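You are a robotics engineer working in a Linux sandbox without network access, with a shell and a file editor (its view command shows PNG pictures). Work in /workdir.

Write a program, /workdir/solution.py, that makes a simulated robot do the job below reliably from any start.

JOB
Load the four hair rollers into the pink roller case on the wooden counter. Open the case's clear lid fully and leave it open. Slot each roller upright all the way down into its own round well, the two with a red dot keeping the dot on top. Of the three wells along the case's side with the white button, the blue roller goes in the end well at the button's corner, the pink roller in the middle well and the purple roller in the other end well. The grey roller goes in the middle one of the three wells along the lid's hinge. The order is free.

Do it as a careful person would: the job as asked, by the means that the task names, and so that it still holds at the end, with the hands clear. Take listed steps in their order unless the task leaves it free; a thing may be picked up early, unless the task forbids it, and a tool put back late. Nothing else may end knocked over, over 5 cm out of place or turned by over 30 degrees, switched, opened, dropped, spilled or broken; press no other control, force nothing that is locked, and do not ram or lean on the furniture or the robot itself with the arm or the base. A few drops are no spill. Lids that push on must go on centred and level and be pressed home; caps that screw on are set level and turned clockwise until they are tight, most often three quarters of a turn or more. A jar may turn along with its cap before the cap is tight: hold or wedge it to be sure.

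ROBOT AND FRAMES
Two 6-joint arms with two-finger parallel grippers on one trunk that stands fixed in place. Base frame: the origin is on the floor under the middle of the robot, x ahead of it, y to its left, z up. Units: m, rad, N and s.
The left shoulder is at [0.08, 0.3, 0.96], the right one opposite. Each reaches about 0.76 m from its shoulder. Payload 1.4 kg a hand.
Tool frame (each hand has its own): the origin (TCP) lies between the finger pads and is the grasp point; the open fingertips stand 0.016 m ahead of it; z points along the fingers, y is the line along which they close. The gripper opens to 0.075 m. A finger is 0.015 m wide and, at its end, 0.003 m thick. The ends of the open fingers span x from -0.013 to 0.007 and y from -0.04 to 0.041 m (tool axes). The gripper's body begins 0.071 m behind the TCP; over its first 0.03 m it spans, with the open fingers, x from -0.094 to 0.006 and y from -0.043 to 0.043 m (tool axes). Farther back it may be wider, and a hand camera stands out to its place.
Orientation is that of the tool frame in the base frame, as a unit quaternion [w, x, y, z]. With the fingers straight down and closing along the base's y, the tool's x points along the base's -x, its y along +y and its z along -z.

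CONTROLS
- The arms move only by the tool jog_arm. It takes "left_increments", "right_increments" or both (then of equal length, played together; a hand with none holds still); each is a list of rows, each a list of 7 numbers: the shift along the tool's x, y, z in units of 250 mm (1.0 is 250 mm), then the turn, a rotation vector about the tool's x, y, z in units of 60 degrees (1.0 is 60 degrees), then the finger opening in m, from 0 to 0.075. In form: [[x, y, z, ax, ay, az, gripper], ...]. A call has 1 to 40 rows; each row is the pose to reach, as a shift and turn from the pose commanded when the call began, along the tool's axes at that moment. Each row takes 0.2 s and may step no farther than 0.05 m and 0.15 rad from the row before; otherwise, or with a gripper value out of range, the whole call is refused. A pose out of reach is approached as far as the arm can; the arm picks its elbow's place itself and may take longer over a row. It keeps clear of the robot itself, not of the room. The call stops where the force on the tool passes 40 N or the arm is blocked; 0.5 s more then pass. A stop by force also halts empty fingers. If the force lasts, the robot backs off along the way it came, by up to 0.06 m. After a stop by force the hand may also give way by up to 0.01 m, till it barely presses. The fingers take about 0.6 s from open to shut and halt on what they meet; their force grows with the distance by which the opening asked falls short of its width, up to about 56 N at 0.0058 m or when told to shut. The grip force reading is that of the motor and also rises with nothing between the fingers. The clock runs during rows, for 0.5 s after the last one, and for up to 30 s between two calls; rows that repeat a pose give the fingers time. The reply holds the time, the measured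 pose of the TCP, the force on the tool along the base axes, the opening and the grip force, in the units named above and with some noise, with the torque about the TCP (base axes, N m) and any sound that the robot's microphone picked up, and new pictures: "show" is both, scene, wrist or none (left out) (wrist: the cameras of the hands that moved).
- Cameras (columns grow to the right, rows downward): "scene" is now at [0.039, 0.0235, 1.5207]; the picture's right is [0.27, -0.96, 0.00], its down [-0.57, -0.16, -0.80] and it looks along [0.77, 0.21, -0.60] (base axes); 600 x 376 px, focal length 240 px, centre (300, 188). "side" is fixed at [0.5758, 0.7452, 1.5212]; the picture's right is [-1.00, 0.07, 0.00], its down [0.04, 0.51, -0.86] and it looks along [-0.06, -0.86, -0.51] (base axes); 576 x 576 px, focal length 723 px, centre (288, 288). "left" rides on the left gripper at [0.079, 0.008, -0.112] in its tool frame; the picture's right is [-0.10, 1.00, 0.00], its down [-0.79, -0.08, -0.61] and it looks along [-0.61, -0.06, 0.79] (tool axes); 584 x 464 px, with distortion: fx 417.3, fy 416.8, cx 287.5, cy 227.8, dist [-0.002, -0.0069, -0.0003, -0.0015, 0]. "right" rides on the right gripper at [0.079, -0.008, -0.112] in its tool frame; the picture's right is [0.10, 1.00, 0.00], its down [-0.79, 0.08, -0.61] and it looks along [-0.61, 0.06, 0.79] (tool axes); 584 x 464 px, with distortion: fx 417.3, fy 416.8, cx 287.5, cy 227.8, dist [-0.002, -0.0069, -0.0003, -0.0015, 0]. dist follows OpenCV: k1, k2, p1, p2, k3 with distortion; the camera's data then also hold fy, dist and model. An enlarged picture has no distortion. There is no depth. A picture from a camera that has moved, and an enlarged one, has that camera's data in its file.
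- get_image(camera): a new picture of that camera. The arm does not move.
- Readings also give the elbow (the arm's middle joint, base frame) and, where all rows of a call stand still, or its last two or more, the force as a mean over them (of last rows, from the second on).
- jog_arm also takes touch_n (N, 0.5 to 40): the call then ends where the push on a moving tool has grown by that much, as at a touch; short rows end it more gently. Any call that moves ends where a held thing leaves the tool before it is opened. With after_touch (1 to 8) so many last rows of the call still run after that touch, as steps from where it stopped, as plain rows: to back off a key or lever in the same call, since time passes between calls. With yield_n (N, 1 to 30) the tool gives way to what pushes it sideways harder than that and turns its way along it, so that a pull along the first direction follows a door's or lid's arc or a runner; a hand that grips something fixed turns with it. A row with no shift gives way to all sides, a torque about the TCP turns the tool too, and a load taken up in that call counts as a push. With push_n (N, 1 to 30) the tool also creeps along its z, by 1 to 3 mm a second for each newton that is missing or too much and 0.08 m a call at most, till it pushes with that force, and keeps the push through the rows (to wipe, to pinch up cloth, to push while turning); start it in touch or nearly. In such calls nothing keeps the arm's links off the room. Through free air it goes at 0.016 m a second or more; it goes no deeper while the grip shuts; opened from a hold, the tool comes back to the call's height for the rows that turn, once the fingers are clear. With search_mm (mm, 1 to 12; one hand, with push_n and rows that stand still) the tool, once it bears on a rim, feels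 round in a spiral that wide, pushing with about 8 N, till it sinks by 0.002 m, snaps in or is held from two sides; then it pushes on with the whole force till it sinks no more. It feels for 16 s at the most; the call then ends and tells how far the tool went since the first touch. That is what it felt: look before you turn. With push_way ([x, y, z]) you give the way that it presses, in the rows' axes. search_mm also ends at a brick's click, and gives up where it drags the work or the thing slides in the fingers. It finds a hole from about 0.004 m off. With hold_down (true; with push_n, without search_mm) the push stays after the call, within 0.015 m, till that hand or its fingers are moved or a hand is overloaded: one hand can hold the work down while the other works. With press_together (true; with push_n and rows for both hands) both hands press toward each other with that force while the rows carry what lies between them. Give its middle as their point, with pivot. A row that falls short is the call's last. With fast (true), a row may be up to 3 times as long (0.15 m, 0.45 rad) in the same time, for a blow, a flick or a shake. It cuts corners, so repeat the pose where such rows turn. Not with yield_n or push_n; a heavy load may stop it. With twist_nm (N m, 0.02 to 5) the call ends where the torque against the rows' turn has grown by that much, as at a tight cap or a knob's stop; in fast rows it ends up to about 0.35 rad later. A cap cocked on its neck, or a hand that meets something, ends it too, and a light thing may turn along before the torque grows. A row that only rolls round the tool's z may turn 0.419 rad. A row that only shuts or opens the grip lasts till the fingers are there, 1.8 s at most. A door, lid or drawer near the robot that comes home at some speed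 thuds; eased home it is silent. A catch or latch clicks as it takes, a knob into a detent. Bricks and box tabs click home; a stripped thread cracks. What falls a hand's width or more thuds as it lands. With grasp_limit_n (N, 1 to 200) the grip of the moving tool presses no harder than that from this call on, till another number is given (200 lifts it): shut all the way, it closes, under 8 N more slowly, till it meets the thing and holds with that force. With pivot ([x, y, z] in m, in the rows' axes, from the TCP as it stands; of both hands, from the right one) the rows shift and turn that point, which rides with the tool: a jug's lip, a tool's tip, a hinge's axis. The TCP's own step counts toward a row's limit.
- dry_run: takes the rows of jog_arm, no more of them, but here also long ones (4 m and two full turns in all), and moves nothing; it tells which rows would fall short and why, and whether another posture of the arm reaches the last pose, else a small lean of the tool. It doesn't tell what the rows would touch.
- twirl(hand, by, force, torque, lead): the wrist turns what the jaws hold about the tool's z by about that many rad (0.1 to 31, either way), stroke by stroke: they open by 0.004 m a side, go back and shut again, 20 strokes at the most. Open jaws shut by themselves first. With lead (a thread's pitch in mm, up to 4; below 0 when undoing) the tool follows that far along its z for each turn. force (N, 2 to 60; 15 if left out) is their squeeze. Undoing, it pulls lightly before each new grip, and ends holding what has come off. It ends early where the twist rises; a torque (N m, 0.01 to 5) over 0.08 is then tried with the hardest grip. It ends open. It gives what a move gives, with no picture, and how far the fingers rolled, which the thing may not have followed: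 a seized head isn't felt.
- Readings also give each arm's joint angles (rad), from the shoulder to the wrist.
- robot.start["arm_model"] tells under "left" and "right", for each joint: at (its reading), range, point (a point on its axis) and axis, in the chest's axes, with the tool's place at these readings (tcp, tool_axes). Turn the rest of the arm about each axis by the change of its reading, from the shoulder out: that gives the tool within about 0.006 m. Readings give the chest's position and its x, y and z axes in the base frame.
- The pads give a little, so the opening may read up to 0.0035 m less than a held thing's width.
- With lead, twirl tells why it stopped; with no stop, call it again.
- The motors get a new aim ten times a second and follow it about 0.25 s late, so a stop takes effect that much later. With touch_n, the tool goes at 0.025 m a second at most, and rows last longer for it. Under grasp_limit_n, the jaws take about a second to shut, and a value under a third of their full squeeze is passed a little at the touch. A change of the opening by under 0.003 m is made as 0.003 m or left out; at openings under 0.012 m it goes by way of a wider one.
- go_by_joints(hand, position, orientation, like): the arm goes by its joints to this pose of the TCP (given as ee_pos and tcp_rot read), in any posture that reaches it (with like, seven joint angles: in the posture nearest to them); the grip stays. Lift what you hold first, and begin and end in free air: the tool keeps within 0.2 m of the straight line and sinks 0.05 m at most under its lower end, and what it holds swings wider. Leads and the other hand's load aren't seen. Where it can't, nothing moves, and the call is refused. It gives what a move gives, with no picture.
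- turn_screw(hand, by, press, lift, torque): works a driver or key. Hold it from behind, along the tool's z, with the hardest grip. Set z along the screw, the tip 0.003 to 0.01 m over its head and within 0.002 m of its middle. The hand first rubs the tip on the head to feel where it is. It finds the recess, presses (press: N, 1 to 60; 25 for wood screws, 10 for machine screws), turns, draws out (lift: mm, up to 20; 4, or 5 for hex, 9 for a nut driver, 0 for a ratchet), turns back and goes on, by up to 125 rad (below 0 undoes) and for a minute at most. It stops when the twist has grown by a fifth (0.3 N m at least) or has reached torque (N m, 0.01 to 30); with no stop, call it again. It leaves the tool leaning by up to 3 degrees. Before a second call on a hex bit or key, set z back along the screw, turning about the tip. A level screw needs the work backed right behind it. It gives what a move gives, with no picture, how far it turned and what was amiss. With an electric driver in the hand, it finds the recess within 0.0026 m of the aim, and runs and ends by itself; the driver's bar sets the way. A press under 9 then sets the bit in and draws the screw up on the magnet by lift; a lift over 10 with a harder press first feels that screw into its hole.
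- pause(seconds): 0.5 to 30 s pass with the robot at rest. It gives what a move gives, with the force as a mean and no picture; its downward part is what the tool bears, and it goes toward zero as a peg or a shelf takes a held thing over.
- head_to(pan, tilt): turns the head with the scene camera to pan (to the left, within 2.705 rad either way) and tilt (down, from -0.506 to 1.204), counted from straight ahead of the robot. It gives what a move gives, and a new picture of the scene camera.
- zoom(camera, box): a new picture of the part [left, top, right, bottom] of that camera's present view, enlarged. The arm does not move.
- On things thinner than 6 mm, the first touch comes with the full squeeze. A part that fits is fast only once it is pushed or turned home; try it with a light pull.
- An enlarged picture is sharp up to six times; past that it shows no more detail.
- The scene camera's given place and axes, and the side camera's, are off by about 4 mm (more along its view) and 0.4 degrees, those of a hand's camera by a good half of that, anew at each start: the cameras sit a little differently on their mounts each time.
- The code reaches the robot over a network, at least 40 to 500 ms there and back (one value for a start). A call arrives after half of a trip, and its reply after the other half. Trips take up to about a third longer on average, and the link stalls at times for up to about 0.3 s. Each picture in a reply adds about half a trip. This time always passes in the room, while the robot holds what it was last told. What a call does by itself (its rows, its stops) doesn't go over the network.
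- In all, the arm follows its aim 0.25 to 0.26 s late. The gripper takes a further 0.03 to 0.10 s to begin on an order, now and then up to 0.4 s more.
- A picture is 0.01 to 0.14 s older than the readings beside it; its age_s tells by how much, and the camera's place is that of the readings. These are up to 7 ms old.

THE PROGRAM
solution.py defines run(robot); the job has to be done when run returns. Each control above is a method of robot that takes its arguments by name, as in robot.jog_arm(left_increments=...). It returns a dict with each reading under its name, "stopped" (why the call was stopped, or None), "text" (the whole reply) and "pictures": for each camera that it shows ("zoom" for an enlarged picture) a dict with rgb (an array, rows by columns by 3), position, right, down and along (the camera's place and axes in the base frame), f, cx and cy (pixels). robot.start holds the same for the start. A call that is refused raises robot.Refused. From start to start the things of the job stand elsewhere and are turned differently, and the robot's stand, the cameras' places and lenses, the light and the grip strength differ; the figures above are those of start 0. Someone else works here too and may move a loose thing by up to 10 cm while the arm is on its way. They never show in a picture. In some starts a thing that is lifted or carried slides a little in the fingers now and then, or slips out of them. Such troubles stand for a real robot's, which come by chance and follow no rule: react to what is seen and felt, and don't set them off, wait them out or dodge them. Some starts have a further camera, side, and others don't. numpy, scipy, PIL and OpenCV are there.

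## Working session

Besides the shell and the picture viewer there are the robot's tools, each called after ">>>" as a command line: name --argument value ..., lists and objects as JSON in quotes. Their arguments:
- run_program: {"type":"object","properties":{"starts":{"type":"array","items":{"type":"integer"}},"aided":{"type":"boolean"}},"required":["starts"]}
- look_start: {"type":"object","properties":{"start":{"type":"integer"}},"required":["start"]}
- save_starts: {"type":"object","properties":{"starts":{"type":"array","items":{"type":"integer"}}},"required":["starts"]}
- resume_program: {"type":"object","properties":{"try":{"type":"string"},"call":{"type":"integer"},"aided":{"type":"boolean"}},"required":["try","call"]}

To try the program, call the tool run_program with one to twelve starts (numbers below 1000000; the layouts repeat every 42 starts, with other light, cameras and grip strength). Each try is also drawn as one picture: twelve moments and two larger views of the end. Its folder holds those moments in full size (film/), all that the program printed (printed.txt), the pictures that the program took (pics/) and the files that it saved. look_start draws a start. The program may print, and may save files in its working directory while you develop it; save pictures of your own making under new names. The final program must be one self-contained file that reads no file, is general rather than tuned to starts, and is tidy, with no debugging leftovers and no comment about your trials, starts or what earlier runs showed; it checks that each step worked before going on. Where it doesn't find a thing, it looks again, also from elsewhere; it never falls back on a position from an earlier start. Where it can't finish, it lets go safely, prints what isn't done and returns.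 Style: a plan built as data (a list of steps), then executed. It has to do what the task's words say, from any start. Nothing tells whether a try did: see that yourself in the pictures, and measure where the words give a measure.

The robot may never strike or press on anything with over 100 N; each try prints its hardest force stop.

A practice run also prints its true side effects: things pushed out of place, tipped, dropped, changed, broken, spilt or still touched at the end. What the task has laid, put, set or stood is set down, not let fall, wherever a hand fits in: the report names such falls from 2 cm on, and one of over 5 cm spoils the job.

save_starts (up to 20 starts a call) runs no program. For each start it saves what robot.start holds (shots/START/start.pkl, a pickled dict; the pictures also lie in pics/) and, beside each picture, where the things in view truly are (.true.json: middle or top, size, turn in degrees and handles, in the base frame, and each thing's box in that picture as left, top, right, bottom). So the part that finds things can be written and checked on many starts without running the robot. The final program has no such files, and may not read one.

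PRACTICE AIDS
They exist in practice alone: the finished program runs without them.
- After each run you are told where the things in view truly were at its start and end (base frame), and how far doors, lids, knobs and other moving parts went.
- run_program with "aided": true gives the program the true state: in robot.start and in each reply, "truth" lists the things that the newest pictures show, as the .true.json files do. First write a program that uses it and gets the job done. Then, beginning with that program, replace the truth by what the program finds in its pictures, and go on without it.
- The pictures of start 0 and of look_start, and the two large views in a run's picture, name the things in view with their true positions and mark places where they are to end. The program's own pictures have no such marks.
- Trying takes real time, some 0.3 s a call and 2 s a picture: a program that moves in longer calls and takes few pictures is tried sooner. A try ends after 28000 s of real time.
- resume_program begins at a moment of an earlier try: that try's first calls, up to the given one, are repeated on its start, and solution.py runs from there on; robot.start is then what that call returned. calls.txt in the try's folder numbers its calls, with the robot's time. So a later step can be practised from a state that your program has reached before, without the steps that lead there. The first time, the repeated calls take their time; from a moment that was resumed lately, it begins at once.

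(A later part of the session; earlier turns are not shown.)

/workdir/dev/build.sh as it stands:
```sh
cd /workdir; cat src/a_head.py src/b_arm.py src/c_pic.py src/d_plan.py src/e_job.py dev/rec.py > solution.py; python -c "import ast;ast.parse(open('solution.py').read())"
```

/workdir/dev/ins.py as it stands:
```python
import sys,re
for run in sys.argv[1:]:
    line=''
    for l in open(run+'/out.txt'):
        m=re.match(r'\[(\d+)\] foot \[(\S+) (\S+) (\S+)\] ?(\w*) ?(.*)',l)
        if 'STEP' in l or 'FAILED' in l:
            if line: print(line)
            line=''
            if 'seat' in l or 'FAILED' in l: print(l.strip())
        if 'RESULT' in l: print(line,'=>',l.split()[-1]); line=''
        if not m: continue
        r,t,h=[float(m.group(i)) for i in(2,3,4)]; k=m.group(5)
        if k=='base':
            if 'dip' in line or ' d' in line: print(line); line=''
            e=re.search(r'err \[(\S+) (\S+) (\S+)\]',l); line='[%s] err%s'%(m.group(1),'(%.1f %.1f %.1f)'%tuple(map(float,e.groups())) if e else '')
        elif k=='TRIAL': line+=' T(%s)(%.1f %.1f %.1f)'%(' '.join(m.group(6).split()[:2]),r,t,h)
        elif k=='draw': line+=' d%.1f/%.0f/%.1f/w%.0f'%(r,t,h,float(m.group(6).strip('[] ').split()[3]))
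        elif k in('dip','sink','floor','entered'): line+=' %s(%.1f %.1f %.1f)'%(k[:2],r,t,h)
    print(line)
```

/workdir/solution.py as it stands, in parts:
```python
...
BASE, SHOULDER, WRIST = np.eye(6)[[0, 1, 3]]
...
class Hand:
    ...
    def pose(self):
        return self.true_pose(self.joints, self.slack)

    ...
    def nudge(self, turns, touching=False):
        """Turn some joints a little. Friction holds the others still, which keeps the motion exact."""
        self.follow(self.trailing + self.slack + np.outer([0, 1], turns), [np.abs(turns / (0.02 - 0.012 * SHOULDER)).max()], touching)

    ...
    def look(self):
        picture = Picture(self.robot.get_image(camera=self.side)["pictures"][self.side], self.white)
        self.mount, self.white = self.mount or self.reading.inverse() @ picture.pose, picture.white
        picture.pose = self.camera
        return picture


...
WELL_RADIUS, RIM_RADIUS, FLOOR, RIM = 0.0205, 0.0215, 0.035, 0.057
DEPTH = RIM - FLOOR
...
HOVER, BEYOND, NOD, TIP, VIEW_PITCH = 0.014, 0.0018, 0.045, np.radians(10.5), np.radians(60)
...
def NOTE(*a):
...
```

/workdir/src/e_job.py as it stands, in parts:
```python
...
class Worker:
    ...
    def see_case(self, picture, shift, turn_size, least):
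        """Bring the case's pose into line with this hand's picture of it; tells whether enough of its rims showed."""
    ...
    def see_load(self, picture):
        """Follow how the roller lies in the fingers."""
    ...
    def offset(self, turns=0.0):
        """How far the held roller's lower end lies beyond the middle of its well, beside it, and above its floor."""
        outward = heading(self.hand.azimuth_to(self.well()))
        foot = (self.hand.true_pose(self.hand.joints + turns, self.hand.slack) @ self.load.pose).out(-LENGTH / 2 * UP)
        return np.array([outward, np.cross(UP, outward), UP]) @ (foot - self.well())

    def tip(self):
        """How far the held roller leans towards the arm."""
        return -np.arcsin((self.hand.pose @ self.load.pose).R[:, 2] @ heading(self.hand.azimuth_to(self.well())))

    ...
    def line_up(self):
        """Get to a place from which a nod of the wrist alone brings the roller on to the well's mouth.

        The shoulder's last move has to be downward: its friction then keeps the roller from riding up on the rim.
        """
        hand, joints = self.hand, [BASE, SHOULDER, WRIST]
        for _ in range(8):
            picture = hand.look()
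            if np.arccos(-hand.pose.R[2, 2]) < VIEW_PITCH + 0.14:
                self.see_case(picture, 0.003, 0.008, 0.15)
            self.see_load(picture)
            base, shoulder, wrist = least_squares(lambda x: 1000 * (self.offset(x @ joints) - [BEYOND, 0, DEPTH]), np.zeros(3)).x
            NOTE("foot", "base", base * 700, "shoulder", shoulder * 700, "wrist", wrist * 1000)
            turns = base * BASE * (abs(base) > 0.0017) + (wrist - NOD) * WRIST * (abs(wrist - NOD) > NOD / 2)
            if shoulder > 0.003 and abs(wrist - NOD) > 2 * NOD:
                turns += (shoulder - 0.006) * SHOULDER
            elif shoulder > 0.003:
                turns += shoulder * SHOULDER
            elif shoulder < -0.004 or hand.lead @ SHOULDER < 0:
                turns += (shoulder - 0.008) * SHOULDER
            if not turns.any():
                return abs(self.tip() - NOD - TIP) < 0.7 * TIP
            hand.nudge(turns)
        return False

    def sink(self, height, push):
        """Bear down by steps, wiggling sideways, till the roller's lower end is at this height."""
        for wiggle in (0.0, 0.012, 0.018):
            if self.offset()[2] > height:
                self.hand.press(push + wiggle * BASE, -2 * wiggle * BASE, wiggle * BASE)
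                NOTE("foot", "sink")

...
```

```bash
cd /workdir && python - <<'EOF'
import re
p='src/e_job.py'; s=open(p).read()
old=s[s.index("        hand, joints = self.hand, [BASE, SHOULDER, WRIST]"):s.index("    def sink(self")]
new='''        hand, joints = self.hand, [BASE, SHOULDER, WRIST]
        for tries in range(8):
            picture = hand.look()
            if np.arccos(-hand.pose.R[2, 2]) < VIEW_PITCH + 0.14:
                self.see_case(picture, 0.003, 0.008, 0.15)
            self.see_load(picture)
            base, shoulder, wrist = least_squares(lambda x: 1000 * (self.offset(x @ joints) - [BEYOND, 0, DEPTH]), np.zeros(3)).x
            NOTE("foot", "base", base * 700, "shoulder", shoulder * 700, "wrist", wrist * 1000)
            play = 0.0023 + 0.0002 * tries + 0.4 * (WELL_RADIUS - self.load.roller.radius - 0.001)
            turns = base * BASE * (abs(base) > 0.57 * play) + (wrist - NOD) * WRIST * (abs(wrist - NOD) > NOD / 2)
            if shoulder > play:
                turns += (shoulder - 0.006 * (abs(wrist - NOD) > 2 * NOD)) * SHOULDER
            elif shoulder < -1.4 * play or hand.lead @ SHOULDER < 0:
                turns += (shoulder - 0.008) * SHOULDER
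            if not turns.any():
                return abs(self.tip() - NOD - TIP) < 0.7 * TIP
            hand.nudge(turns)
        return False

'''
s=s.replace(old,new); open(p,'w').write(s)
EOF
sh dev/build.sh; cp solution.py dev/sol_023.py
```

```text
(no output)
```

>>> run_program --starts '[0,1,2,8,10,11]' --aided true

```text
start 0: the program ran to its end; ended at 393 s after 230 calls; force stops 0; side effects: none; picture: runs/023_start0/film.png
truly, at the start (base frame, m): heated roller set lid middle [0.689, -0.01, 0.938], turned to -0.0 degrees (shut 0.0, open 105.0); heated roller middle [0.496, 0.068, 0.88], turned -174.0 degrees; back middle roller well top [0.736, -0.01, 0.885], turned -90.0 degrees; heated roller middle [0.571, 0.173, 0.88], turned -137.0 degrees; front left roller well top [0.684, 0.05, 0.885], turned -90.0 degrees; hair curler middle [0.552, -0.036, 0.88], turned 52.0 degrees; front middle roller well top [0.684, -0.01, 0.885], turned -90.0 degrees; hair curler middle [0.536, -0.232, 0.88], turned -87.0 degrees; front right roller well top [0.684, -0.07, 0.885], turned -90.0 degrees; morning pill organiser Sunday lid middle [0.525, 0.347, 0.872], turned to -0.0 degrees (shut 0.0, open 115.0); morning pill organiser Friday lid middle [0.523, 0.409, 0.872], turned to -0.0 degrees (shut 0.0, open 115.0); morning pill organiser Thursday lid middle [0.522, 0.44, 0.872], turned to -0.0 degrees (shut 0.0, open 115.0); morning pill organiser middle [0.525, 0.44, 0.86], turned -88.0 degrees; morning pill organiser Wednesday lid middle [0.521, 0.471, 0.872], turned to -0.0 degrees (shut 0.0, open 115.0); morning pill organiser Tuesday lid middle [0.52, 0.502, 0.872], turned to -0.0 degrees (shut 0.0, open 115.0); face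 cloth middle [0.595, -0.48, 0.855], its own corners [[0.474, -0.424, 0.853], [0.474, -0.427, 0.859], [0.713, -0.429, 0.859], [0.714, -0.426, 0.853]], 59% lying open
truly, at the end (base frame, m): heated roller set lid middle [0.772, -0.01, 1.046], turned to 104.9 degrees (shut 0.0, open 105.0); heated roller middle [0.735, -0.01, 0.915], turned -171.0 degrees; heated roller middle [0.683, 0.05, 0.915], turned -128.0 degrees; front left roller well top [0.683, 0.05, 0.885], turned -90.0 degrees; hair curler middle [0.683, -0.011, 0.915], turned 57.0 degrees; front middle roller well top [0.683, -0.01, 0.885], turned -90.0 degrees; hair curler middle [0.684, -0.07, 0.915], turned -81.0 degrees; front right roller well top [0.684, -0.07, 0.885], turned -90.0 degrees; morning pill organiser Saturday lid middle [0.524, 0.378, 0.872], turned to -0.0 degrees (shut 0.0, open 115.0); morning pill organiser Friday lid middle [0.523, 0.409, 0.872], turned to -0.0 degrees (shut 0.0, open 115.0); morning pill organiser Sunday lid middle [0.525, 0.347, 0.872], turned to -0.0 degrees (shut 0.0, open 115.0); morning pill organiser Thursday lid middle [0.522, 0.44, 0.872], turned to -0.0 degrees (shut 0.0, open 115.0); morning pill organiser middle [0.525, 0.44, 0.86], turned -88.0 degrees; saline cap middle [0.61, 0.44, 0.972], turned -90.0 degrees; saline bottle middle [0.61, 0.44, 0.909], turned -90.0 degrees; face cloth middle [0.595, -0.48, 0.855], its own corners [[0.474, -0.424, 0.853], [0.474, -0.427, 0.859], [0.713, -0.429, 0.859], [0.714, -0.426, 0.853]], 59% lying open
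truly, parts that move: heated roller set lid turns from 0 (shut) to 105 (open) degrees: -0 at the start, -0 to 105 on the way, 104.9 at the end; morning pill organiser Sunday lid turns from 0 (shut) to 115 (open) degrees: -0 at the start, -0 to -0 on the way, -0 at the end; morning pill organiser Friday lid turns from 0 (shut) to 115 (open) degrees: -0 at the start, -0 to -0 on the way, -0 at the end; morning pill organiser Thursday lid turns from 0 (shut) to 115 (open) degrees: -0 at the start, -0 to -0 on the way, -0 at the end; morning pill organiser Wednesday lid turns from 0 (shut) to 115 (open) degrees: -0 at the start, -0 to -0 on the way, -0 at the end; morning pill organiser Tuesday lid turns from 0 (shut) to 115 (open) degrees: -0 at the start, -0 to -0 on the way, -0 at the end; morning pill organiser Saturday lid turns from 0 (shut) to 115 (open) degrees: -0 at the start, -0 to -0 on the way, -0 at the end; heated roller set power button slides from 0 (shut) to 3 (open) mm: -0 at the start, -0 to -0 on the way, -0 at the end
Done: the lid is open and all four rollers are in their wells

start 1: the program ran to its end; ended at 634 s after 309 calls; force stops 0; side effects: none; picture: runs/023_start1/film.png
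truly, at the start (base frame, m): heated roller set lid middle [0.689, -0.01, 0.938], turned to -0.0 degrees (shut 0.0, open 105.0); heated roller middle [0.512, 0.063, 0.88], turned -130.0 degrees; back middle roller well top [0.736, -0.01, 0.885], turned -90.0 degrees; heated roller middle [0.599, 0.155, 0.88], turned 18.0 degrees; front left roller well top [0.684, 0.05, 0.885], turned -90.0 degrees; hair curler middle [0.606, -0.004, 0.88], turned -30.0 degrees; front middle roller well top [0.684, -0.01, 0.885], turned -90.0 degrees; hair curler middle [0.52, -0.141, 0.88], turned 13.0 degrees; front right roller well top [0.684, -0.07, 0.885], turned -90.0 degrees; morning pill organiser Sunday lid middle [0.525, 0.347, 0.872], turned to -0.0 degrees (shut 0.0, open 115.0); morning pill organiser Saturday lid middle [0.524, 0.378, 0.872], turned to -0.0 degrees (shut 0.0, open 115.0); morning pill organiser Friday lid middle [0.523, 0.409, 0.872], turned to -0.0 degrees (shut 0.0, open 115.0); morning pill organiser Thursday lid middle [0.522, 0.44, 0.872], turned to -0.0 degrees (shut 0.0, open 115.0); morning pill organiser middle [0.525, 0.44, 0.86], turned -88.0 degrees; morning pill organiser Wednesday lid middle [0.521, 0.471, 0.872], turned to -0.0 degrees (shut 0.0, open 115.0); morning pill organiser Tuesday lid middle [0.52, 0.502, 0.872], turned to -0.0 degrees (shut 0.0, open 115.0)
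truly, at the end (base frame, m): heated roller set lid middle [0.772, -0.01, 1.046], turned to 105.0 degrees (shut 0.0, open 105.0); heated roller middle [0.512, 0.063, 0.88], turned -130.0 degrees; back middle roller well top [0.736, -0.01, 0.885], turned -90.0 degrees; heated roller middle [0.684, 0.051, 0.915], turned 33.0 degrees; front left roller well top [0.684, 0.05, 0.885], turned -90.0 degrees; hair curler middle [0.686, -0.008, 0.915], turned -25.0 degrees; front middle roller well top [0.684, -0.01, 0.885], turned -90.0 degrees; hair curler middle [0.52, -0.141, 0.88], turned 13.0 degrees; front right roller well top [0.684, -0.07, 0.885], turned -90.0 degrees; morning pill organiser Saturday lid middle [0.524, 0.378, 0.872], turned to -0.0 degrees (shut 0.0, open 115.0); morning pill organiser Friday lid middle [0.523, 0.409, 0.872], turned to -0.0 degrees (shut 0.0, open 115.0); morning pill organiser Sunday lid middle [0.525, 0.347, 0.872], turned to -0.0 degrees (shut 0.0, open 115.0); morning pill organiser Thursday lid middle [0.522, 0.44, 0.872], turned to -0.0 degrees (shut 0.0, open 115.0); morning pill organiser Wednesday lid middle [0.521, 0.471, 0.872], turned to -0.0 degrees (shut 0.0, open 115.0); morning pill organiser middle [0.525, 0.44, 0.86], turned -88.0 degrees; morning pill organiser Tuesday lid middle [0.52, 0.502, 0.872], turned to -0.0 degrees (shut 0.0, open 115.0)
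truly, parts that move: heated roller set lid turns from 0 (shut) to 105 (open) degrees: -0 at the start, -0 to 105 on the way, 105 at the end; morning pill organiser Sunday lid turns from 0 (shut) to 115 (open) degrees: -0 at the start, -0 to -0 on the way, -0 at the end; morning pill organiser Saturday lid turns from 0 (shut) to 115 (open) degrees: -0 at the start, -0 to -0 on the way, -0 at the end; morning pill organiser Friday lid turns from 0 (shut) to 115 (open) degrees: -0 at the start, -0 to -0 on the way, -0 at the end; morning pill organiser Thursday lid turns from 0 (shut) to 115 (open) degrees: -0 at the start, -0 to -0 on the way, -0 at the end; morning pill organiser Wednesday lid turns from 0 (shut) to 115 (open) degrees: -0 at the start, -0 to -0 on the way, -0 at the end; morning pill organiser Tuesday lid turns from 0 (shut) to 115 (open) degrees: -0 at the start, -0 to -0 on the way, -0 at the end; aroma diffuser power button slides from 0 (shut) to 3 (open) mm: -0 at the start, -0 to -0 on the way, -0 at the end
Not done: the grey roller is not in its well; the blue roller is not in its well

start 2: the program ran to its end; ended at 446 s after 229 calls; force stops 0; side effects: none; picture: runs/023_start2/film.png
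truly, at the start (base frame, m): heated roller set lid middle [0.689, -0.01, 0.938], turned to -0.0 degrees (shut 0.0, open 105.0); heated roller middle [0.509, -0.004, 0.88], turned -5.0 degrees; back middle roller well top [0.736, -0.01, 0.885], turned -90.0 degrees; heated roller middle [0.573, 0.119, 0.88], turned -3.0 degrees; front left roller well top [0.684, 0.05, 0.885], turned -90.0 degrees; hair curler middle [0.589, -0.193, 0.88], turned -92.0 degrees; front middle roller well top [0.684, -0.01, 0.885], turned -90.0 degrees; hair curler middle [0.651, -0.218, 0.88], turned 85.0 degrees; front right roller well top [0.684, -0.07, 0.885], turned -90.0 degrees; morning pill organiser Sunday lid middle [0.525, 0.347, 0.872], turned to -0.0 degrees (shut 0.0, open 115.0); morning pill organiser Thursday lid middle [0.522, 0.44, 0.872], turned to -0.0 degrees (shut 0.0, open 115.0); morning pill organiser middle [0.525, 0.44, 0.86], turned -88.0 degrees; morning pill organiser Wednesday lid middle [0.521, 0.471, 0.872], turned to -0.0 degrees (shut 0.0, open 115.0); morning pill organiser Tuesday lid middle [0.52, 0.502, 0.872], turned to -0.0 degrees (shut 0.0, open 115.0); saline bottle middle [0.61, 0.44, 0.909], turned -90.0 degrees; morning pill organiser Monday lid middle [0.519, 0.533, 0.872], turned to -0.0 degrees (shut 0.0, open 115.0)
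truly, at the end (base frame, m): heated roller set lid middle [0.772, -0.01, 1.046], turned to 105.0 degrees (shut 0.0, open 105.0); heated roller middle [0.735, -0.01, 0.915], turned -16.0 degrees; back middle roller well top [0.736, -0.01, 0.885], turned -90.0 degrees; heated roller middle [0.683, 0.05, 0.915], turned 11.0 degrees; front left roller well top [0.684, 0.05, 0.885], turned -90.0 degrees; hair curler middle [0.686, -0.009, 0.915], turned -77.0 degrees; front middle roller well top [0.684, -0.01, 0.885], turned -90.0 degrees; hair curler middle [0.684, -0.07, 0.915], turned 78.0 degrees; front right roller well top [0.684, -0.07, 0.885], turned -90.0 degrees; morning pill organiser Saturday lid middle [0.524, 0.378, 0.872], turned to -0.0 degrees (shut 0.0, open 115.0); morning pill organiser Friday lid middle [0.523, 0.409, 0.872], turned to -0.0 degrees (shut 0.0, open 115.0); morning pill organiser Sunday lid middle [0.525, 0.347, 0.872], turned to -0.0 degrees (shut 0.0, open 115.0); morning pill organiser Thursday lid middle [0.522, 0.44, 0.872], turned to -0.0 degrees (shut 0.0, open 115.0); morning pill organiser middle [0.525, 0.44, 0.86], turned -88.0 degrees; morning pill organiser Tuesday lid middle [0.52, 0.502, 0.872], turned to -0.0 degrees (shut 0.0, open 115.0); saline cap middle [0.61, 0.44, 0.972], turned -90.0 degrees
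truly, parts that move: heated roller set lid turns from 0 (shut) to 105 (open) degrees: -0 at the start, -0 to 105 on the way, 105 at the end; morning pill organiser Sunday lid turns from 0 (shut) to 115 (open) degrees: -0 at the start, -0 to -0 on the way, -0 at the end; morning pill organiser Thursday lid turns from 0 (shut) to 115 (open) degrees: -0 at the start, -0 to -0 on the way, -0 at the end; morning pill organiser Wednesday lid turns from 0 (shut) to 115 (open) degrees: -0 at the start, -0 to -0 on the way, -0 at the end; morning pill organiser Tuesday lid turns from 0 (shut) to 115 (open) degrees: -0 at the start, -0 to -0 on the way, -0 at the end; morning pill organiser Monday lid turns from 0 (shut) to 115 (open) degrees: -0 at the start, -0 to -0 on the way, -0 at the end; morning pill organiser Saturday lid turns from 0 (shut) to 115 (open) degrees: -0 at the start, -0 to -0 on the way, -0 at the end; morning pill organiser Friday lid turns from 0 (shut) to 115 (open) degrees: -0 at the start, -0 to -0 on the way, -0 at the end
Done: the lid is open and all four rollers are in their wells

start 8: the program ran to its end; ended at 537 s after 286 calls; force stops 0; side effects: none; picture: runs/023_start8/film.png
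truly, at the start (base frame, m): heated roller set lid middle [0.689, -0.01, 0.938], turned to -0.0 degrees (shut 0.0, open 105.0); heated roller middle [0.523, 0.027, 0.88], turned 161.0 degrees; back middle roller well top [0.736, -0.01, 0.885], turned -90.0 degrees; heated roller middle [0.574, 0.148, 0.88], turned 48.0 degrees; front left roller well top [0.684, 0.05, 0.885], turned -90.0 degrees; hair curler middle [0.535, -0.049, 0.88], turned -80.0 degrees; front middle roller well top [0.684, -0.01, 0.885], turned -90.0 degrees; hair curler middle [0.537, -0.163, 0.88], turned -33.0 degrees; front right roller well top [0.684, -0.07, 0.885], turned -90.0 degrees; morning pill organiser Sunday lid middle [0.525, 0.347, 0.872], turned to -0.0 degrees (shut 0.0, open 115.0); morning pill organiser Friday lid middle [0.523, 0.409, 0.872], turned to -0.0 degrees (shut 0.0, open 115.0); morning pill organiser Thursday lid middle [0.522, 0.44, 0.872], turned to -0.0 degrees (shut 0.0, open 115.0); morning pill organiser middle [0.525, 0.44, 0.86], turned -88.0 degrees; morning pill organiser Wednesday lid middle [0.521, 0.471, 0.872], turned to -0.0 degrees (shut 0.0, open 115.0); morning pill organiser Tuesday lid middle [0.52, 0.502, 0.872], turned to -0.0 degrees (shut 0.0, open 115.0); saline bottle middle [0.61, 0.44, 0.909], turned -90.0 degrees
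truly, at the end (base frame, m): heated roller set lid middle [0.772, -0.01, 1.046], turned to 105.0 degrees (shut 0.0, open 105.0); heated roller middle [0.736, -0.01, 0.915], turned -166.0 degrees; heated roller middle [0.684, 0.05, 0.915], turned 66.0 degrees; front left roller well top [0.684, 0.05, 0.885], turned -90.0 degrees; hair curler middle [0.686, -0.01, 0.915], turned -108.0 degrees; front middle roller well top [0.684, -0.01, 0.885], turned -90.0 degrees; hair curler middle [0.685, -0.07, 0.915], turned -39.0 degrees; front right roller well top [0.684, -0.07, 0.885], turned -90.0 degrees; morning pill organiser Saturday lid middle [0.524, 0.378, 0.872], turned to -0.0 degrees (shut 0.0, open 115.0); morning pill organiser Friday lid middle [0.523, 0.409, 0.872], turned to -0.0 degrees (shut 0.0, open 115.0); morning pill organiser Sunday lid middle [0.525, 0.347, 0.872], turned to -0.0 degrees (shut 0.0, open 115.0); morning pill organiser Thursday lid middle [0.522, 0.44, 0.872], turned to -0.0 degrees (shut 0.0, open 115.0); morning pill organiser Wednesday lid middle [0.521, 0.471, 0.872], turned to -0.0 degrees (shut 0.0, open 115.0); morning pill organiser middle [0.525, 0.44, 0.86], turned -88.0 degrees; morning pill organiser Tuesday lid middle [0.52, 0.502, 0.872], turned to -0.0 degrees (shut 0.0, open 115.0); saline cap middle [0.61, 0.44, 0.972], turned -90.0 degrees
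truly, parts that move: heated roller set lid turns from 0 (shut) to 105 (open) degrees: -0 at the start, -0 to 105 on the way, 105 at the end; morning pill organiser Sunday lid turns from 0 (shut) to 115 (open) degrees: -0 at the start, -0 to -0 on the way, -0 at the end; morning pill organiser Friday lid turns from 0 (shut) to 115 (open) degrees: -0 at the start, -0 to -0 on the way, -0 at the end; morning pill organiser Thursday lid turns from 0 (shut) to 115 (open) degrees: -0 at the start, -0 to -0 on the way, -0 at the end; morning pill organiser Wednesday lid turns from 0 (shut) to 115 (open) degrees: -0 at the start, -0 to -0 on the way, -0 at the end; morning pill organiser Tuesday lid turns from 0 (shut) to 115 (open) degrees: -0 at the start, -0 to -0 on the way, -0 at the end; morning pill organiser Monday lid turns from 0 (shut) to 115 (open) degrees: -0 at the start, -0 to -0 on the way, -0 at the end; morning pill organiser Saturday lid turns from 0 (shut) to 115 (open) degrees: -0 at the start, -0 to -0 on the way, -0 at the end
the grey roller can't reach its well as it lies in the fingers
Done: the lid is open and all four rollers are in their wells

start 10: the program ran to its end; ended at 453 s after 219 calls; force stops 0; side effects: none; picture: runs/023_start10/film.png
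truly, at the start (base frame, m): heated roller set lid middle [0.689, -0.01, 0.938], turned to -0.0 degrees (shut 0.0, open 105.0); heated roller middle [0.527, -0.001, 0.88], turned 121.0 degrees; back middle roller well top [0.736, -0.01, 0.885], turned -90.0 degrees; heated roller middle [0.6, 0.13, 0.88], turned 152.0 degrees; front left roller well top [0.684, 0.05, 0.885], turned -90.0 degrees; hair curler middle [0.585, -0.071, 0.88], turned 31.0 degrees; front middle roller well top [0.684, -0.01, 0.885], turned -90.0 degrees; hair curler middle [0.701, -0.178, 0.88], turned 22.0 degrees; front right roller well top [0.684, -0.07, 0.885], turned -90.0 degrees; morning pill organiser Sunday lid middle [0.525, 0.347, 0.872], turned to -0.0 degrees (shut 0.0, open 115.0); morning pill organiser Thursday lid middle [0.522, 0.44, 0.872], turned to -0.0 degrees (shut 0.0, open 115.0); morning pill organiser middle [0.525, 0.44, 0.86], turned -88.0 degrees; morning pill organiser Wednesday lid middle [0.521, 0.471, 0.872], turned to -0.0 degrees (shut 0.0, open 115.0); morning pill organiser Tuesday lid middle [0.52, 0.502, 0.872], turned to -0.0 degrees (shut 0.0, open 115.0); saline bottle middle [0.61, 0.44, 0.909], turned -90.0 degrees; morning pill organiser Monday lid middle [0.519, 0.533, 0.872], turned to -0.0 degrees (shut 0.0, open 115.0)
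truly, at the end (base frame, m): heated roller set lid middle [0.772, -0.01, 1.046], turned to 105.0 degrees (shut 0.0, open 105.0); heated roller middle [0.737, -0.01, 0.915], turned 134.0 degrees; back middle roller well top [0.736, -0.01, 0.885], turned -90.0 degrees; heated roller middle [0.683, 0.05, 0.915], turned 165.0 degrees; front left roller well top [0.684, 0.05, 0.885], turned -90.0 degrees; hair curler middle [0.687, -0.013, 0.915], turned 31.0 degrees; front middle roller well top [0.684, -0.01, 0.885], turned -90.0 degrees; hair curler middle [0.684, -0.069, 0.915], turned 12.0 degrees; front right roller well top [0.684, -0.07, 0.885], turned -90.0 degrees; morning pill organiser Saturday lid middle [0.524, 0.378, 0.872], turned to -0.0 degrees (shut 0.0, open 115.0); morning pill organiser Friday lid middle [0.523, 0.409, 0.872], turned to -0.0 degrees (shut 0.0, open 115.0); morning pill organiser Sunday lid middle [0.525, 0.347, 0.872], turned to -0.0 degrees (shut 0.0, open 115.0); morning pill organiser Thursday lid middle [0.522, 0.44, 0.872], turned to -0.0 degrees (shut 0.0, open 115.0); morning pill organiser middle [0.525, 0.44, 0.86], turned -88.0 degrees; morning pill organiser Tuesday lid middle [0.52, 0.502, 0.872], turned to -0.0 degrees (shut 0.0, open 115.0); saline cap middle [0.61, 0.44, 0.972], turned -90.0 degrees
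truly, parts that move: heated roller set lid turns from 0 (shut) to 105 (open) degrees: -0 at the start, -0 to 105 on the way, 105 at the end; morning pill organiser Sunday lid turns from 0 (shut) to 115 (open) degrees: -0 at the start, -0 to -0 on the way, -0 at the end; morning pill organiser Thursday lid turns from 0 (shut) to 115 (open) degrees: -0 at the start, -0 to -0 on the way, -0 at the end; morning pill organiser Wednesday lid turns from 0 (shut) to 115 (open) degrees: -0 at the start, -0 to -0 on the way, -0 at the end; morning pill organiser Tuesday lid turns from 0 (shut) to 115 (open) degrees: -0 at the start, -0 to -0 on the way, -0 at the end; morning pill organiser Monday lid turns from 0 (shut) to 115 (open) degrees: -0 at the start, -0 to -0 on the way, -0 at the end; morning pill organiser Saturday lid turns from 0 (shut) to 115 (open) degrees: -0 at the start, -0 to -0 on the way, -0 at the end; morning pill organiser Friday lid turns from 0 (shut) to 115 (open) degrees: -0 at the start, -0 to -0 on the way, -0 at the end
Done: the lid is open and all four rollers are in their wells

start 11: the program ran to its end; ended at 474 s after 232 calls; force stops 0; side effects: none; picture: runs/023_start11/film.png
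truly, at the start (base frame, m): heated roller set lid middle [0.689, -0.01, 0.938], turned to -0.0 degrees (shut 0.0, open 105.0); heated roller middle [0.505, 0.036, 0.88], turned -40.0 degrees; back middle roller well top [0.736, -0.01, 0.885], turned -90.0 degrees; heated roller middle [0.595, 0.153, 0.88], turned -28.0 degrees; front left roller well top [0.684, 0.05, 0.885], turned -90.0 degrees; hair curler middle [0.508, -0.063, 0.88], turned -170.0 degrees; hair curler middle [0.605, -0.041, 0.88], turned 5.0 degrees; front right roller well top [0.684, -0.07, 0.885], turned -90.0 degrees; morning pill organiser Sunday lid middle [0.525, 0.347, 0.872], turned to -0.0 degrees (shut 0.0, open 115.0); morning pill organiser Saturday lid middle [0.524, 0.378, 0.872], turned to -0.0 degrees (shut 0.0, open 115.0); morning pill organiser Friday lid middle [0.523, 0.409, 0.872], turned to -0.0 degrees (shut 0.0, open 115.0); morning pill organiser Thursday lid middle [0.522, 0.44, 0.872], turned to -0.0 degrees (shut 0.0, open 115.0); morning pill organiser middle [0.525, 0.44, 0.86], turned -88.0 degrees; morning pill organiser Wednesday lid middle [0.521, 0.471, 0.872], turned to -0.0 degrees (shut 0.0, open 115.0); morning pill organiser Tuesday lid middle [0.52, 0.502, 0.872], turned to -0.0 degrees (shut 0.0, open 115.0); saline bottle middle [0.61, 0.44, 0.909], turned -90.0 degrees
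truly, at the end (base frame, m): heated roller set lid middle [0.773, -0.01, 1.046], turned to 105.0 degrees (shut 0.0, open 105.0); heated roller middle [0.736, -0.011, 0.915], turned -22.0 degrees; back middle roller well top [0.737, -0.011, 0.885], turned -89.0 degrees; heated roller middle [0.683, 0.049, 0.915], turned -17.0 degrees; front left roller well top [0.684, 0.049, 0.885], turned -89.0 degrees; hair curler middle [0.687, -0.011, 0.915], turned -160.0 degrees; front middle roller well top [0.685, -0.011, 0.885], turned -89.0 degrees; hair curler middle [0.686, -0.071, 0.915], turned 12.0 degrees; front right roller well top [0.685, -0.071, 0.885], turned -89.0 degrees; morning pill organiser Saturday lid middle [0.524, 0.378, 0.872], turned to -0.0 degrees (shut 0.0, open 115.0); morning pill organiser Friday lid middle [0.523, 0.409, 0.872], turned to -0.0 degrees (shut 0.0, open 115.0); morning pill organiser Sunday lid middle [0.525, 0.347, 0.872], turned to -0.0 degrees (shut 0.0, open 115.0); morning pill organiser Thursday lid middle [0.522, 0.44, 0.872], turned to -0.0 degrees (shut 0.0, open 115.0); morning pill organiser middle [0.525, 0.44, 0.86], turned -88.0 degrees; morning pill organiser Tuesday lid middle [0.52, 0.502, 0.872], turned to -0.0 degrees (shut 0.0, open 115.0); saline cap middle [0.61, 0.44, 0.972], turned -90.0 degrees
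truly, parts that move: heated roller set lid turns from 0 (shut) to 105 (open) degrees: -0 at the start, -0 to 105 on the way, 105 at the end; morning pill organiser Sunday lid turns from 0 (shut) to 115 (open) degrees: -0 at the start, -0 to -0 on the way, -0 at the end; morning pill organiser Saturday lid turns from 0 (shut) to 115 (open) degrees: -0 at the start, -0 to -0 on the way, -0 at the end; morning pill organiser Friday lid turns from 0 (shut) to 115 (open) degrees: -0 at the start, -0 to -0 on the way, -0 at the end; morning pill organiser Thursday lid turns from 0 (shut) to 115 (open) degrees: -0 at the start, -0 to -0 on the way, -0 at the end; morning pill organiser Wednesday lid turns from 0 (shut) to 115 (open) degrees: -0 at the start, -0 to -0 on the way, -0 at the end; morning pill organiser Tuesday lid turns from 0 (shut) to 115 (open) degrees: -0 at the start, -0 to -0 on the way, -0 at the end; morning pill organiser Monday lid turns from 0 (shut) to 115 (open) degrees: -0 at the start, -0 to -0 on the way, -0 at the end
Done: the lid is open and all four rollers are in their wells
```

```bash
cd /workdir; grep -E "PLAN|FAILED|STEP|survey|found|errors|fix" runs/023_start1/out.txt | cut -c1-220; echo; grep -E "PLAN|FAILED|STEP|azimuth|errors" runs/023_start8/out.txt | cut -c1-220
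```

```text
[6] survey [0.708 -0.009 0.842] 0.003 0.990 lid 0.500 edge 0.546 
[15] found grey 0.686 ([0.939 -0.455 0.872] [0.001 0.010 -1.000]) 
[16] found pink 0.877 ([0.604 -0.004 0.873] [0.003 -0.003 1.000]) 
[25] found blue 0.650 ([0.877 0.507 0.859] [-0.292 0.957 0.002]) 
[26] found purple 0.938 ([0.596 0.155 0.874] [0.001 -0.003 1.000]) 
[26] PLAN (calibrate:l calibrate:r) 
[26] STEP (calibrate:l) 
[28] fix 0.861 [-1.3 5.6 -4.1] 
[30] fix 0.861 [-2.8 0.0 1.8] 
[32] fix 0.625 [3.6 1.1 0.3] 
[34] fix 0.812 [0.3 1.7 1.4] 
[34] errors [3.0 4.1 11.2 -40.5 2.6 -10.5 -9.1 1.6 -3.1 10.8 -8.1 -1.2 -3.4 -0.0 1.4 0.3 1.2] 
[38] survey [0.708 -0.009 0.842] 0.002 0.990 lid 0.500 edge 0.546 
[48] found grey 0.689 ([0.939 -0.454 0.872] [0.000 0.011 -1.000]) 
[57] found blue 0.631 ([0.526 -0.144 0.873] [-0.001 -0.001 1.000]) 
[57] PLAN (calibrate:r) 
[57] STEP (calibrate:r) 
[59] fix 0.840 [-3.5 -8.2 -8.0] 
[61] fix 0.868 [-1.5 1.3 0.3] 
[63] fix 0.656 [4.1 -0.1 2.0] 
[65] fix 0.847 [1.6 -0.3 1.2] 
[65] errors [11.2 -2.8 11.7 -45.1 11.9 -30.8 -9.6 -2.0 -2.2 -9.3 -2.6 -2.6 2.0 0.6 -3.0 0.9 -0.8] 
[69] survey [0.708 -0.009 0.842] 0.003 0.986 lid 0.500 edge 0.546 
[79] found grey 0.678 ([0.908 -0.436 0.872] [-0.002 0.002 -1.000]) 
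[88] found blue 0.634 ([0.526 -0.144 0.873] [0.000 0.001 1.000]) 
[88] PLAN (set_aside:r:pink54 hook_lid:r push_lid:r seat:l:purple52 seat:r:pink55 seat:r:blue49) 
[88] STEP (set_aside:r:pink54) 
[108] survey [0.708 -0.009 0.842] 0.003 0.983 lid 0.500 edge 0.546 
[117] found grey 0.674 ([0.896 -0.436 0.871] [-0.002 0.000 -1.000]) 
[118] found pink 0.852 ([0.601 -0.249 0.873] [0.003 -0.001 1.000]) 
[127] found blue 0.651 ([0.526 -0.144 0.873] [-0.000 0.000 1.000]) 
[127] PLAN (hook_lid:r push_lid:r seat:l:purple52 seat:r:pink55 seat:r:blue49) 
[127] STEP (hook_lid:r) 
[147] survey [0.708 -0.009 0.842] 0.002 0.976 lid 73.5 edge 0.546 
[157] found grey 0.673 ([0.904 -0.436 0.872] [-0.002 -0.000 -1.000]) 
[166] found blue 0.656 ([0.526 -0.144 0.873] [-0.001 -0.001 1.000]) 
[166] STEP (push_lid:r) 
[177] survey [0.708 -0.009 0.843] 0.002 0.979 lid 105.0 edge 0.546 
[187] found grey 0.721 ([0.903 -0.433 0.860] [0.994 -0.106 0.003]) 
[196] found blue 0.650 ([0.526 -0.144 0.873] [0.000 0.002 1.000]) 
[196] PLAN (seat:l:purple52 seat:r:pink55 seat:r:blue49) 
[196] STEP (seat:l:purple52) 
[236] survey [0.708 -0.009 0.842] 0.002 0.844 lid 105.0 edge 0.546 
[246] found grey 0.698 ([0.886 -0.429 0.859] [0.994 -0.106 -0.003]) 
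[255] found blue 0.646 ([0.526 -0.144 0.873] [0.000 0.001 1.000]) 
[255] PLAN (seat:r:pink55 seat:r:blue49) 
[255] STEP (seat:r:pink55) 
[290] survey [0.708 -0.009 0.842] 0.002 0.733 lid 105.0 edge 0.546 
[300] found grey 0.667 ([0.900 -0.435 0.872] [-0.001 0.001 -1.000]) 
[309] found blue 0.644 ([0.920 0.514 0.859] [-0.262 0.965 -0.000]) 
[309] PLAN () 

[10] PLAN (calibrate:l calibrate:r) 
[10] STEP (calibrate:l) 
[18] errors [9.6 -5.8 4.8 -29.1 20.5 14.8 -8.0 -2.5 0.7 7.7 -3.2 -2.6 -3.7 -0.4 0.2 -0.1 1.0] 
[23] STEP (calibrate:r) 
[31] errors [4.9 1.3 8.6 -28.8 17.8 -3.7 -9.6 -3.2 2.5 -3.9 -6.0 2.0 -0.2 -3.6 -2.4 -0.5 -0.1] 
[36] PLAN (hook_lid:r push_lid:r seat:l:grey69 seat:r:pink58 seat:r:blue49 seat:l:purple52) 
[36] STEP (hook_lid:r) 
[57] STEP (push_lid:r) 
[69] STEP (seat:l:grey69) 
[79] azimuth inf -57.0 
[79] FAILED the grey roller can't reach its well as it lies in the fingers 
[91] PLAN (seat:l:grey69 seat:r:pink58 seat:l:purple52 seat:r:blue49) 
[91] STEP (seat:l:grey69) 
[101] azimuth 3.5 -17.0 
[131] azimuth 4.2 -17.0 
[150] azimuth 5.6 -9.0 
[179] STEP (seat:r:pink58) 
[189] azimuth 1.1 0.700 
[212] STEP (seat:l:purple52) 
[222] azimuth 0.918 -6.2 
[251] STEP (seat:r:blue49) 
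[261] azimuth 0.942 12.0 
[286] PLAN () 
```

```bash
cd /workdir && python dev/ins.py runs/023_start0 runs/023_start1 runs/023_start2 runs/023_start8 runs/023_start10 runs/023_start11
```

```text
[66] STEP (seat:l:grey65)
[83] err(1.2 -1.0 0.1) d6.4/-1/28.9/w9 d3.7/-0/24.7/w0 d0.7/0/19.8/w8 d1.0/-0/17.7/w46 d0.4/-0/18.2/w52 d0.5/-1/18.1/w72 d-0.3/-1/18.0/w77 si(-0.2 -1.0 17.8) si(-0.0 -1.5 13.8) fl(1.7 0.1 12.1) si(1.5 0.3 11.1) si(2.0 0.4 10.6) si(2.1 -0.2 9.0) en(0.7 -1.4 11.1)
[104] STEP (seat:r:blue49)
[120] err(1.4 -0.3 0.1) d7.7/0/23.5/w-1 d2.3/-0/18.7/w-4 d0.6/-1/15.8/w20 d0.3/-1/14.6/w47 d0.0/-1/14.6/w66 d-0.8/-0/14.6/w69 si(-0.9 -0.6 14.1) si(-0.8 -0.6 12.3) fl(2.0 -0.2 3.2) en(3.7 -0.8 4.0)
[137] STEP (seat:l:pink52)
[155] err(-0.0 -0.5 0.4) d6.7/-1/26.5/w-10 d2.7/-1/21.0/w-7 d-3.1/0/14.1/w-6 d-2.6/0/12.3/w22 fl(0.5 0.7 3.8) en(3.8 0.1 7.2)
[168] STEP (seat:l:purple46)
[211] err(0.4 0.0 1.1) d7.8/-1/23.0/w8 d5.0/-1/21.8/w21 d-0.0/-0/19.8/w11 d0.1/-0/16.5/w49 d-0.3/-0/17.3/w56 si(-0.2 -0.5 16.9) si(0.1 -0.5 13.8) fl(0.9 0.5 14.0) si(1.1 0.7 13.2) si(1.2 0.4 12.7) si(1.1 0.5 11.9) en(0.6 0.2 13.5)
[196] STEP (seat:l:purple52)
[214] err(0.3 0.0 0.6) d6.3/0/23.1/w-6 d4.8/0/21.8/w-2 d0.5/1/19.0/w-12 d0.4/0/18.8/w15 d0.3/0/17.9/w43 d0.1/1/17.8/w51 d-0.1/1/17.6/w62 si(-0.2 0.7 15.5) si(-0.1 0.5 14.1) si(0.1 0.5 13.5) fl(1.2 -0.0 13.8) si(1.3 -0.1 13.3) si(1.7 0.6 12.3) si(1.6 0.8 11.3) en(0.2 -0.6 11.5)
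[255] STEP (seat:r:pink55)
[273] err(0.6 -0.7 1.3) d8.1/-1/26.5/w7 d4.2/-2/21.1/w20 d-1.6/-3/15.0/w7 d-2.7/-3/15.5/w16 d-2.9/-2/14.6/w47 d-2.9/-2/14.3/w61 si(-3.2 -2.2 13.6) fl(2.4 0.0 5.6) si(1.0 1.0 2.5) en(1.0 1.3 3.0)
[65] STEP (seat:r:grey65)
[83] err(-1.2 -0.0 1.0) d6.3/-0/28.2/w4 d2.8/-0/22.2/w4 d2.5/-0/22.0/w24 d1.7/0/21.3/w44 d0.3/0/20.5/w50 d-1.1/-0/18.1/w53 d-1.7/0/17.4/w70 si(-1.6 0.0 16.8) si(-1.5 0.5 13.9) fl(0.3 0.4 12.4) si(0.3 0.4 11.4) si(0.3 0.5 10.8) si(0.6 0.8 9.9) en(-0.5 1.3 10.7)
[104] STEP (seat:l:purple49)
[128] err(0.4 0.3 0.3) d6.3/0/25.4/w-20 d2.3/1/21.3/w-17 d1.2/1/21.1/w-0 d-0.5/1/19.7/w18 d-0.8/1/19.1/w38 d-1.1/0/18.5/w64 si(-0.9 0.5 17.6) si(-0.6 0.1 12.5) fl(1.0 -0.3 8.8) si(0.7 0.0 7.7) si(0.9 0.4 7.1) si(0.8 0.2 6.0) en(1.3 0.1 7.2)
[148] STEP (seat:r:pink52)
[168] err(0.4 -0.5 0.4) d6.5/-2/29.1/w-7 d0.7/-2/21.9/w-10 d-2.8/-2/17.7/w1 d-2.8/-2/16.9/w25 d-3.6/-2/16.9/w39 d-4.5/-2/16.6/w56 si(-4.9 -2.0 15.4) si(-4.8 -0.8 12.4) fl(-0.3 2.5 3.5) en(0.9 3.0 5.9)
[185] STEP (seat:r:blue46)
[210] err(1.3 0.1 0.7) d5.3/-1/21.4/w-6 d0.7/-1/18.6/w-2 d0.1/-0/20.1/w12 d-0.1/0/19.7/w33 d-0.3/0/19.4/w53 d-1.5/0/19.8/w60 si(-1.2 0.3 18.2) si(-1.0 -0.3 15.4) si(-0.3 0.3 10.8) fl(0.9 0.1 6.6) si(1.4 -0.1 2.4) en(2.5 -0.5 3.8)
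[69] STEP (seat:l:grey69)
[79] FAILED the grey roller can't reach its well as it lies in the fingers
[91] STEP (seat:l:grey69)
[119] err(2.6 0.3 3.7) d3.5/-1/27.0/w-1 d2.3/-1/24.3/w5 d1.0/-1/22.1/w22 d0.2/-1/21.6/w42 d-0.1/-1/21.0/w55 si(0.0 -0.9 20.5) si(0.5 -0.8 16.6) si(1.1 -0.2 15.6) fl(1.9 -0.3 16.3) en(-0.6 -0.6 14.8)
[137] err(2.5 -0.7 1.5) d4.5/-0/26.1/w-9 d2.9/-0/22.2/w12 d2.6/-1/21.3/w36 d0.2/-0/18.8/w29 d-0.1/-0/18.7/w54 d-0.3/-0/18.3/w68 si(-0.2 -0.1 17.7) si(0.2 -1.6 15.2) si(0.3 -0.0 14.4) fl(2.1 -0.5 16.4) en(-1.7 -1.3 14.8)
[158] err(1.0 0.6 1.2) d5.5/-1/30.4/w-10 d2.6/-1/23.8/w4 d2.0/-1/22.7/w22 d-0.7/-0/18.6/w8 d-1.2/-1/17.5/w32 d-1.5/-1/17.5/w48 d-1.7/-1/17.4/w62 si(-1.5 -1.2 16.7) si(-0.9 -2.7 13.0) fl(0.8 0.9 12.4) si(1.0 1.7 12.1) si(0.9 2.2 11.3) si(1.2 2.2 10.6) en(-0.1 1.9 11.0)
[179] STEP (seat:r:pink58)
[197] err(0.1 0.4 1.0) d6.2/-2/26.2/w-16 d1.0/-2/17.8/w-24 d-1.4/-2/14.2/w-14 d-1.7/-2/14.2/w2 d-1.9/-2/14.4/w21 d-2.8/-2/13.9/w35 fl(3.7 0.4 2.9) en(4.0 1.0 2.7)
[212] STEP (seat:l:purple52)
[230] err(0.3 0.2 0.2) d6.7/0/25.6/w-6 d3.3/1/21.9/w5 d0.6/1/19.9/w15 d0.2/1/18.9/w39 d0.1/1/18.5/w68 d-0.2/1/18.3/w82 si(-0.2 1.0 18.1) si(-0.2 0.5 14.3) si(0.0 0.0 13.4) fl(0.9 0.1 13.8) si(1.1 0.1 13.4) si(1.2 0.8 12.9) si(1.0 0.7 12.4) en(-0.6 -0.9 13.0)
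[251] STEP (seat:r:blue49)
[267] err(1.4 -0.2 0.5) d6.2/-1/23.2/w-17 d2.1/-1/18.9/w-20 d1.2/-2/17.5/w3 d0.9/-1/17.6/w18 d0.7/-1/17.2/w46 d0.5/-1/16.6/w54 d0.3/-1/16.3/w74 d-0.7/-1/15.6/w92 si(-2.3 -0.7 15.7) si(-2.1 0.2 13.8) fl(1.2 0.7 2.6) en(2.9 1.5 4.2)
[65] STEP (seat:l:grey67)
[84] err(0.8 -0.6 0.1) d5.5/-0/27.0/w0 d2.5/-0/21.6/w1 d0.5/0/18.9/w12 d0.3/0/18.8/w30 d0.0/-0/18.4/w47 d0.0/-0/18.4/w65 d-0.0/-0/18.0/w85 si(-0.1 -1.1 17.0) si(0.6 -1.1 13.3) fl(1.4 0.3 13.0) si(1.3 0.1 12.2) si(1.6 1.1 11.7) si(1.9 0.9 10.7) en(-0.4 0.2 11.9)
[105] STEP (seat:r:blue55)
[123] err(1.0 -0.3 0.9) d6.2/-1/25.8/w-7 d2.4/-2/20.8/w1 d-0.5/-2/17.4/w12 d-0.6/-2/16.8/w33 d-0.8/-1/16.8/w60 si(-0.9 -1.2 16.2) si(-0.4 -1.2 11.2) fl(0.6 0.3 2.0) en(3.0 1.6 3.2)
[139] STEP (seat:l:pink58)
[157] err(0.6 -0.3 1.1) d10.3/-0/31.3/w8 d5.7/-0/24.7/w7 d0.9/-0/18.2/w8 d-1.9/-0/14.5/w14 d-2.2/-0/14.5/w32 d-2.7/0/14.1/w53 d-2.9/0/14.0/w69 si(-2.8 0.2 13.7) fl(2.0 -0.0 3.1) en(5.5 -0.3 6.1)
[174] STEP (seat:l:purple49)
[198] err(0.4 -0.2 0.8) d6.2/-1/23.7/w-7 d3.4/-1/22.5/w1 d0.1/-0/19.7/w3 d-0.3/-0/18.5/w33 d-0.3/-0/16.8/w51 d-0.5/-0/17.0/w68 si(-0.5 -0.2 16.2) si(-0.3 0.0 14.5) si(0.5 -0.2 11.7) fl(1.0 1.3 11.3) si(0.9 1.4 10.7) si(1.4 2.1 10.1) si(1.3 2.1 8.9) en(0.8 2.4 10.0)
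[65] STEP (seat:l:grey65)
[85] err(0.0 -0.5 0.5) d5.3/0/25.7/w-2 d2.8/1/22.3/w-1 d3.4/1/22.3/w36 d-0.2/1/18.1/w26 d-0.4/1/18.0/w51 d-1.1/1/18.3/w53 d-0.8/1/18.4/w73 si(-0.9 0.7 16.2) si(-0.4 -0.6 13.8) fl(1.3 -1.4 13.3) si(0.8 -1.6 12.5) si(1.1 -1.4 11.6) si(1.7 -1.7 11.0) en(-0.8 -2.0 14.1)
[107] err(0.2 0.3 -0.3) d4.8/0/25.2/w-8 d1.8/0/19.5/w-5 d-0.2/0/17.6/w-8 d-0.1/0/16.6/w16 d-0.6/0/16.5/w34 d-0.8/0/16.3/w61 si(-0.8 0.3 15.4) si(-0.6 0.7 13.9) fl(0.3 1.1 13.2) si(0.4 1.0 12.6) si(0.4 1.0 11.8) si(0.9 -0.5 10.7) en(-0.8 -1.2 12.4)
[127] STEP (seat:l:purple49)
[143] err(0.6 0.2 0.5) d5.2/-0/22.2/w-16 d4.3/-0/21.4/w1 d2.6/-0/21.0/w17 d-0.5/-0/18.4/w14 d-0.4/-1/15.1/w50 d-0.1/-1/14.7/w71 si(-0.6 -0.8 13.8) fl(1.1 -0.2 10.3) si(1.1 -0.1 10.1) si(0.9 0.9 9.2) si(1.0 0.8 8.2) en(1.1 1.0 10.7)
[162] STEP (seat:r:pink55)
[178] err(1.2 -0.5 0.5) d6.7/1/25.4/w-9 d4.0/1/22.2/w3 d-0.0/1/17.3/w2 d-3.3/2/14.1/w14 d-4.3/1/13.9/w18 fl(2.7 -0.6 3.2) en(7.0 -0.2 4.5)
[192] STEP (seat:r:blue49)
[216] err(1.0 -0.1 0.6) d5.8/-0/22.1/w-15 d2.5/-1/19.3/w-1 d0.8/-1/17.1/w15 d0.4/-1/17.2/w27 d-0.2/-1/16.6/w64 si(-0.2 -1.2 16.0) si(0.3 -1.2 12.0) fl(2.0 -0.9 5.0) en(2.3 -0.7 6.3)
```

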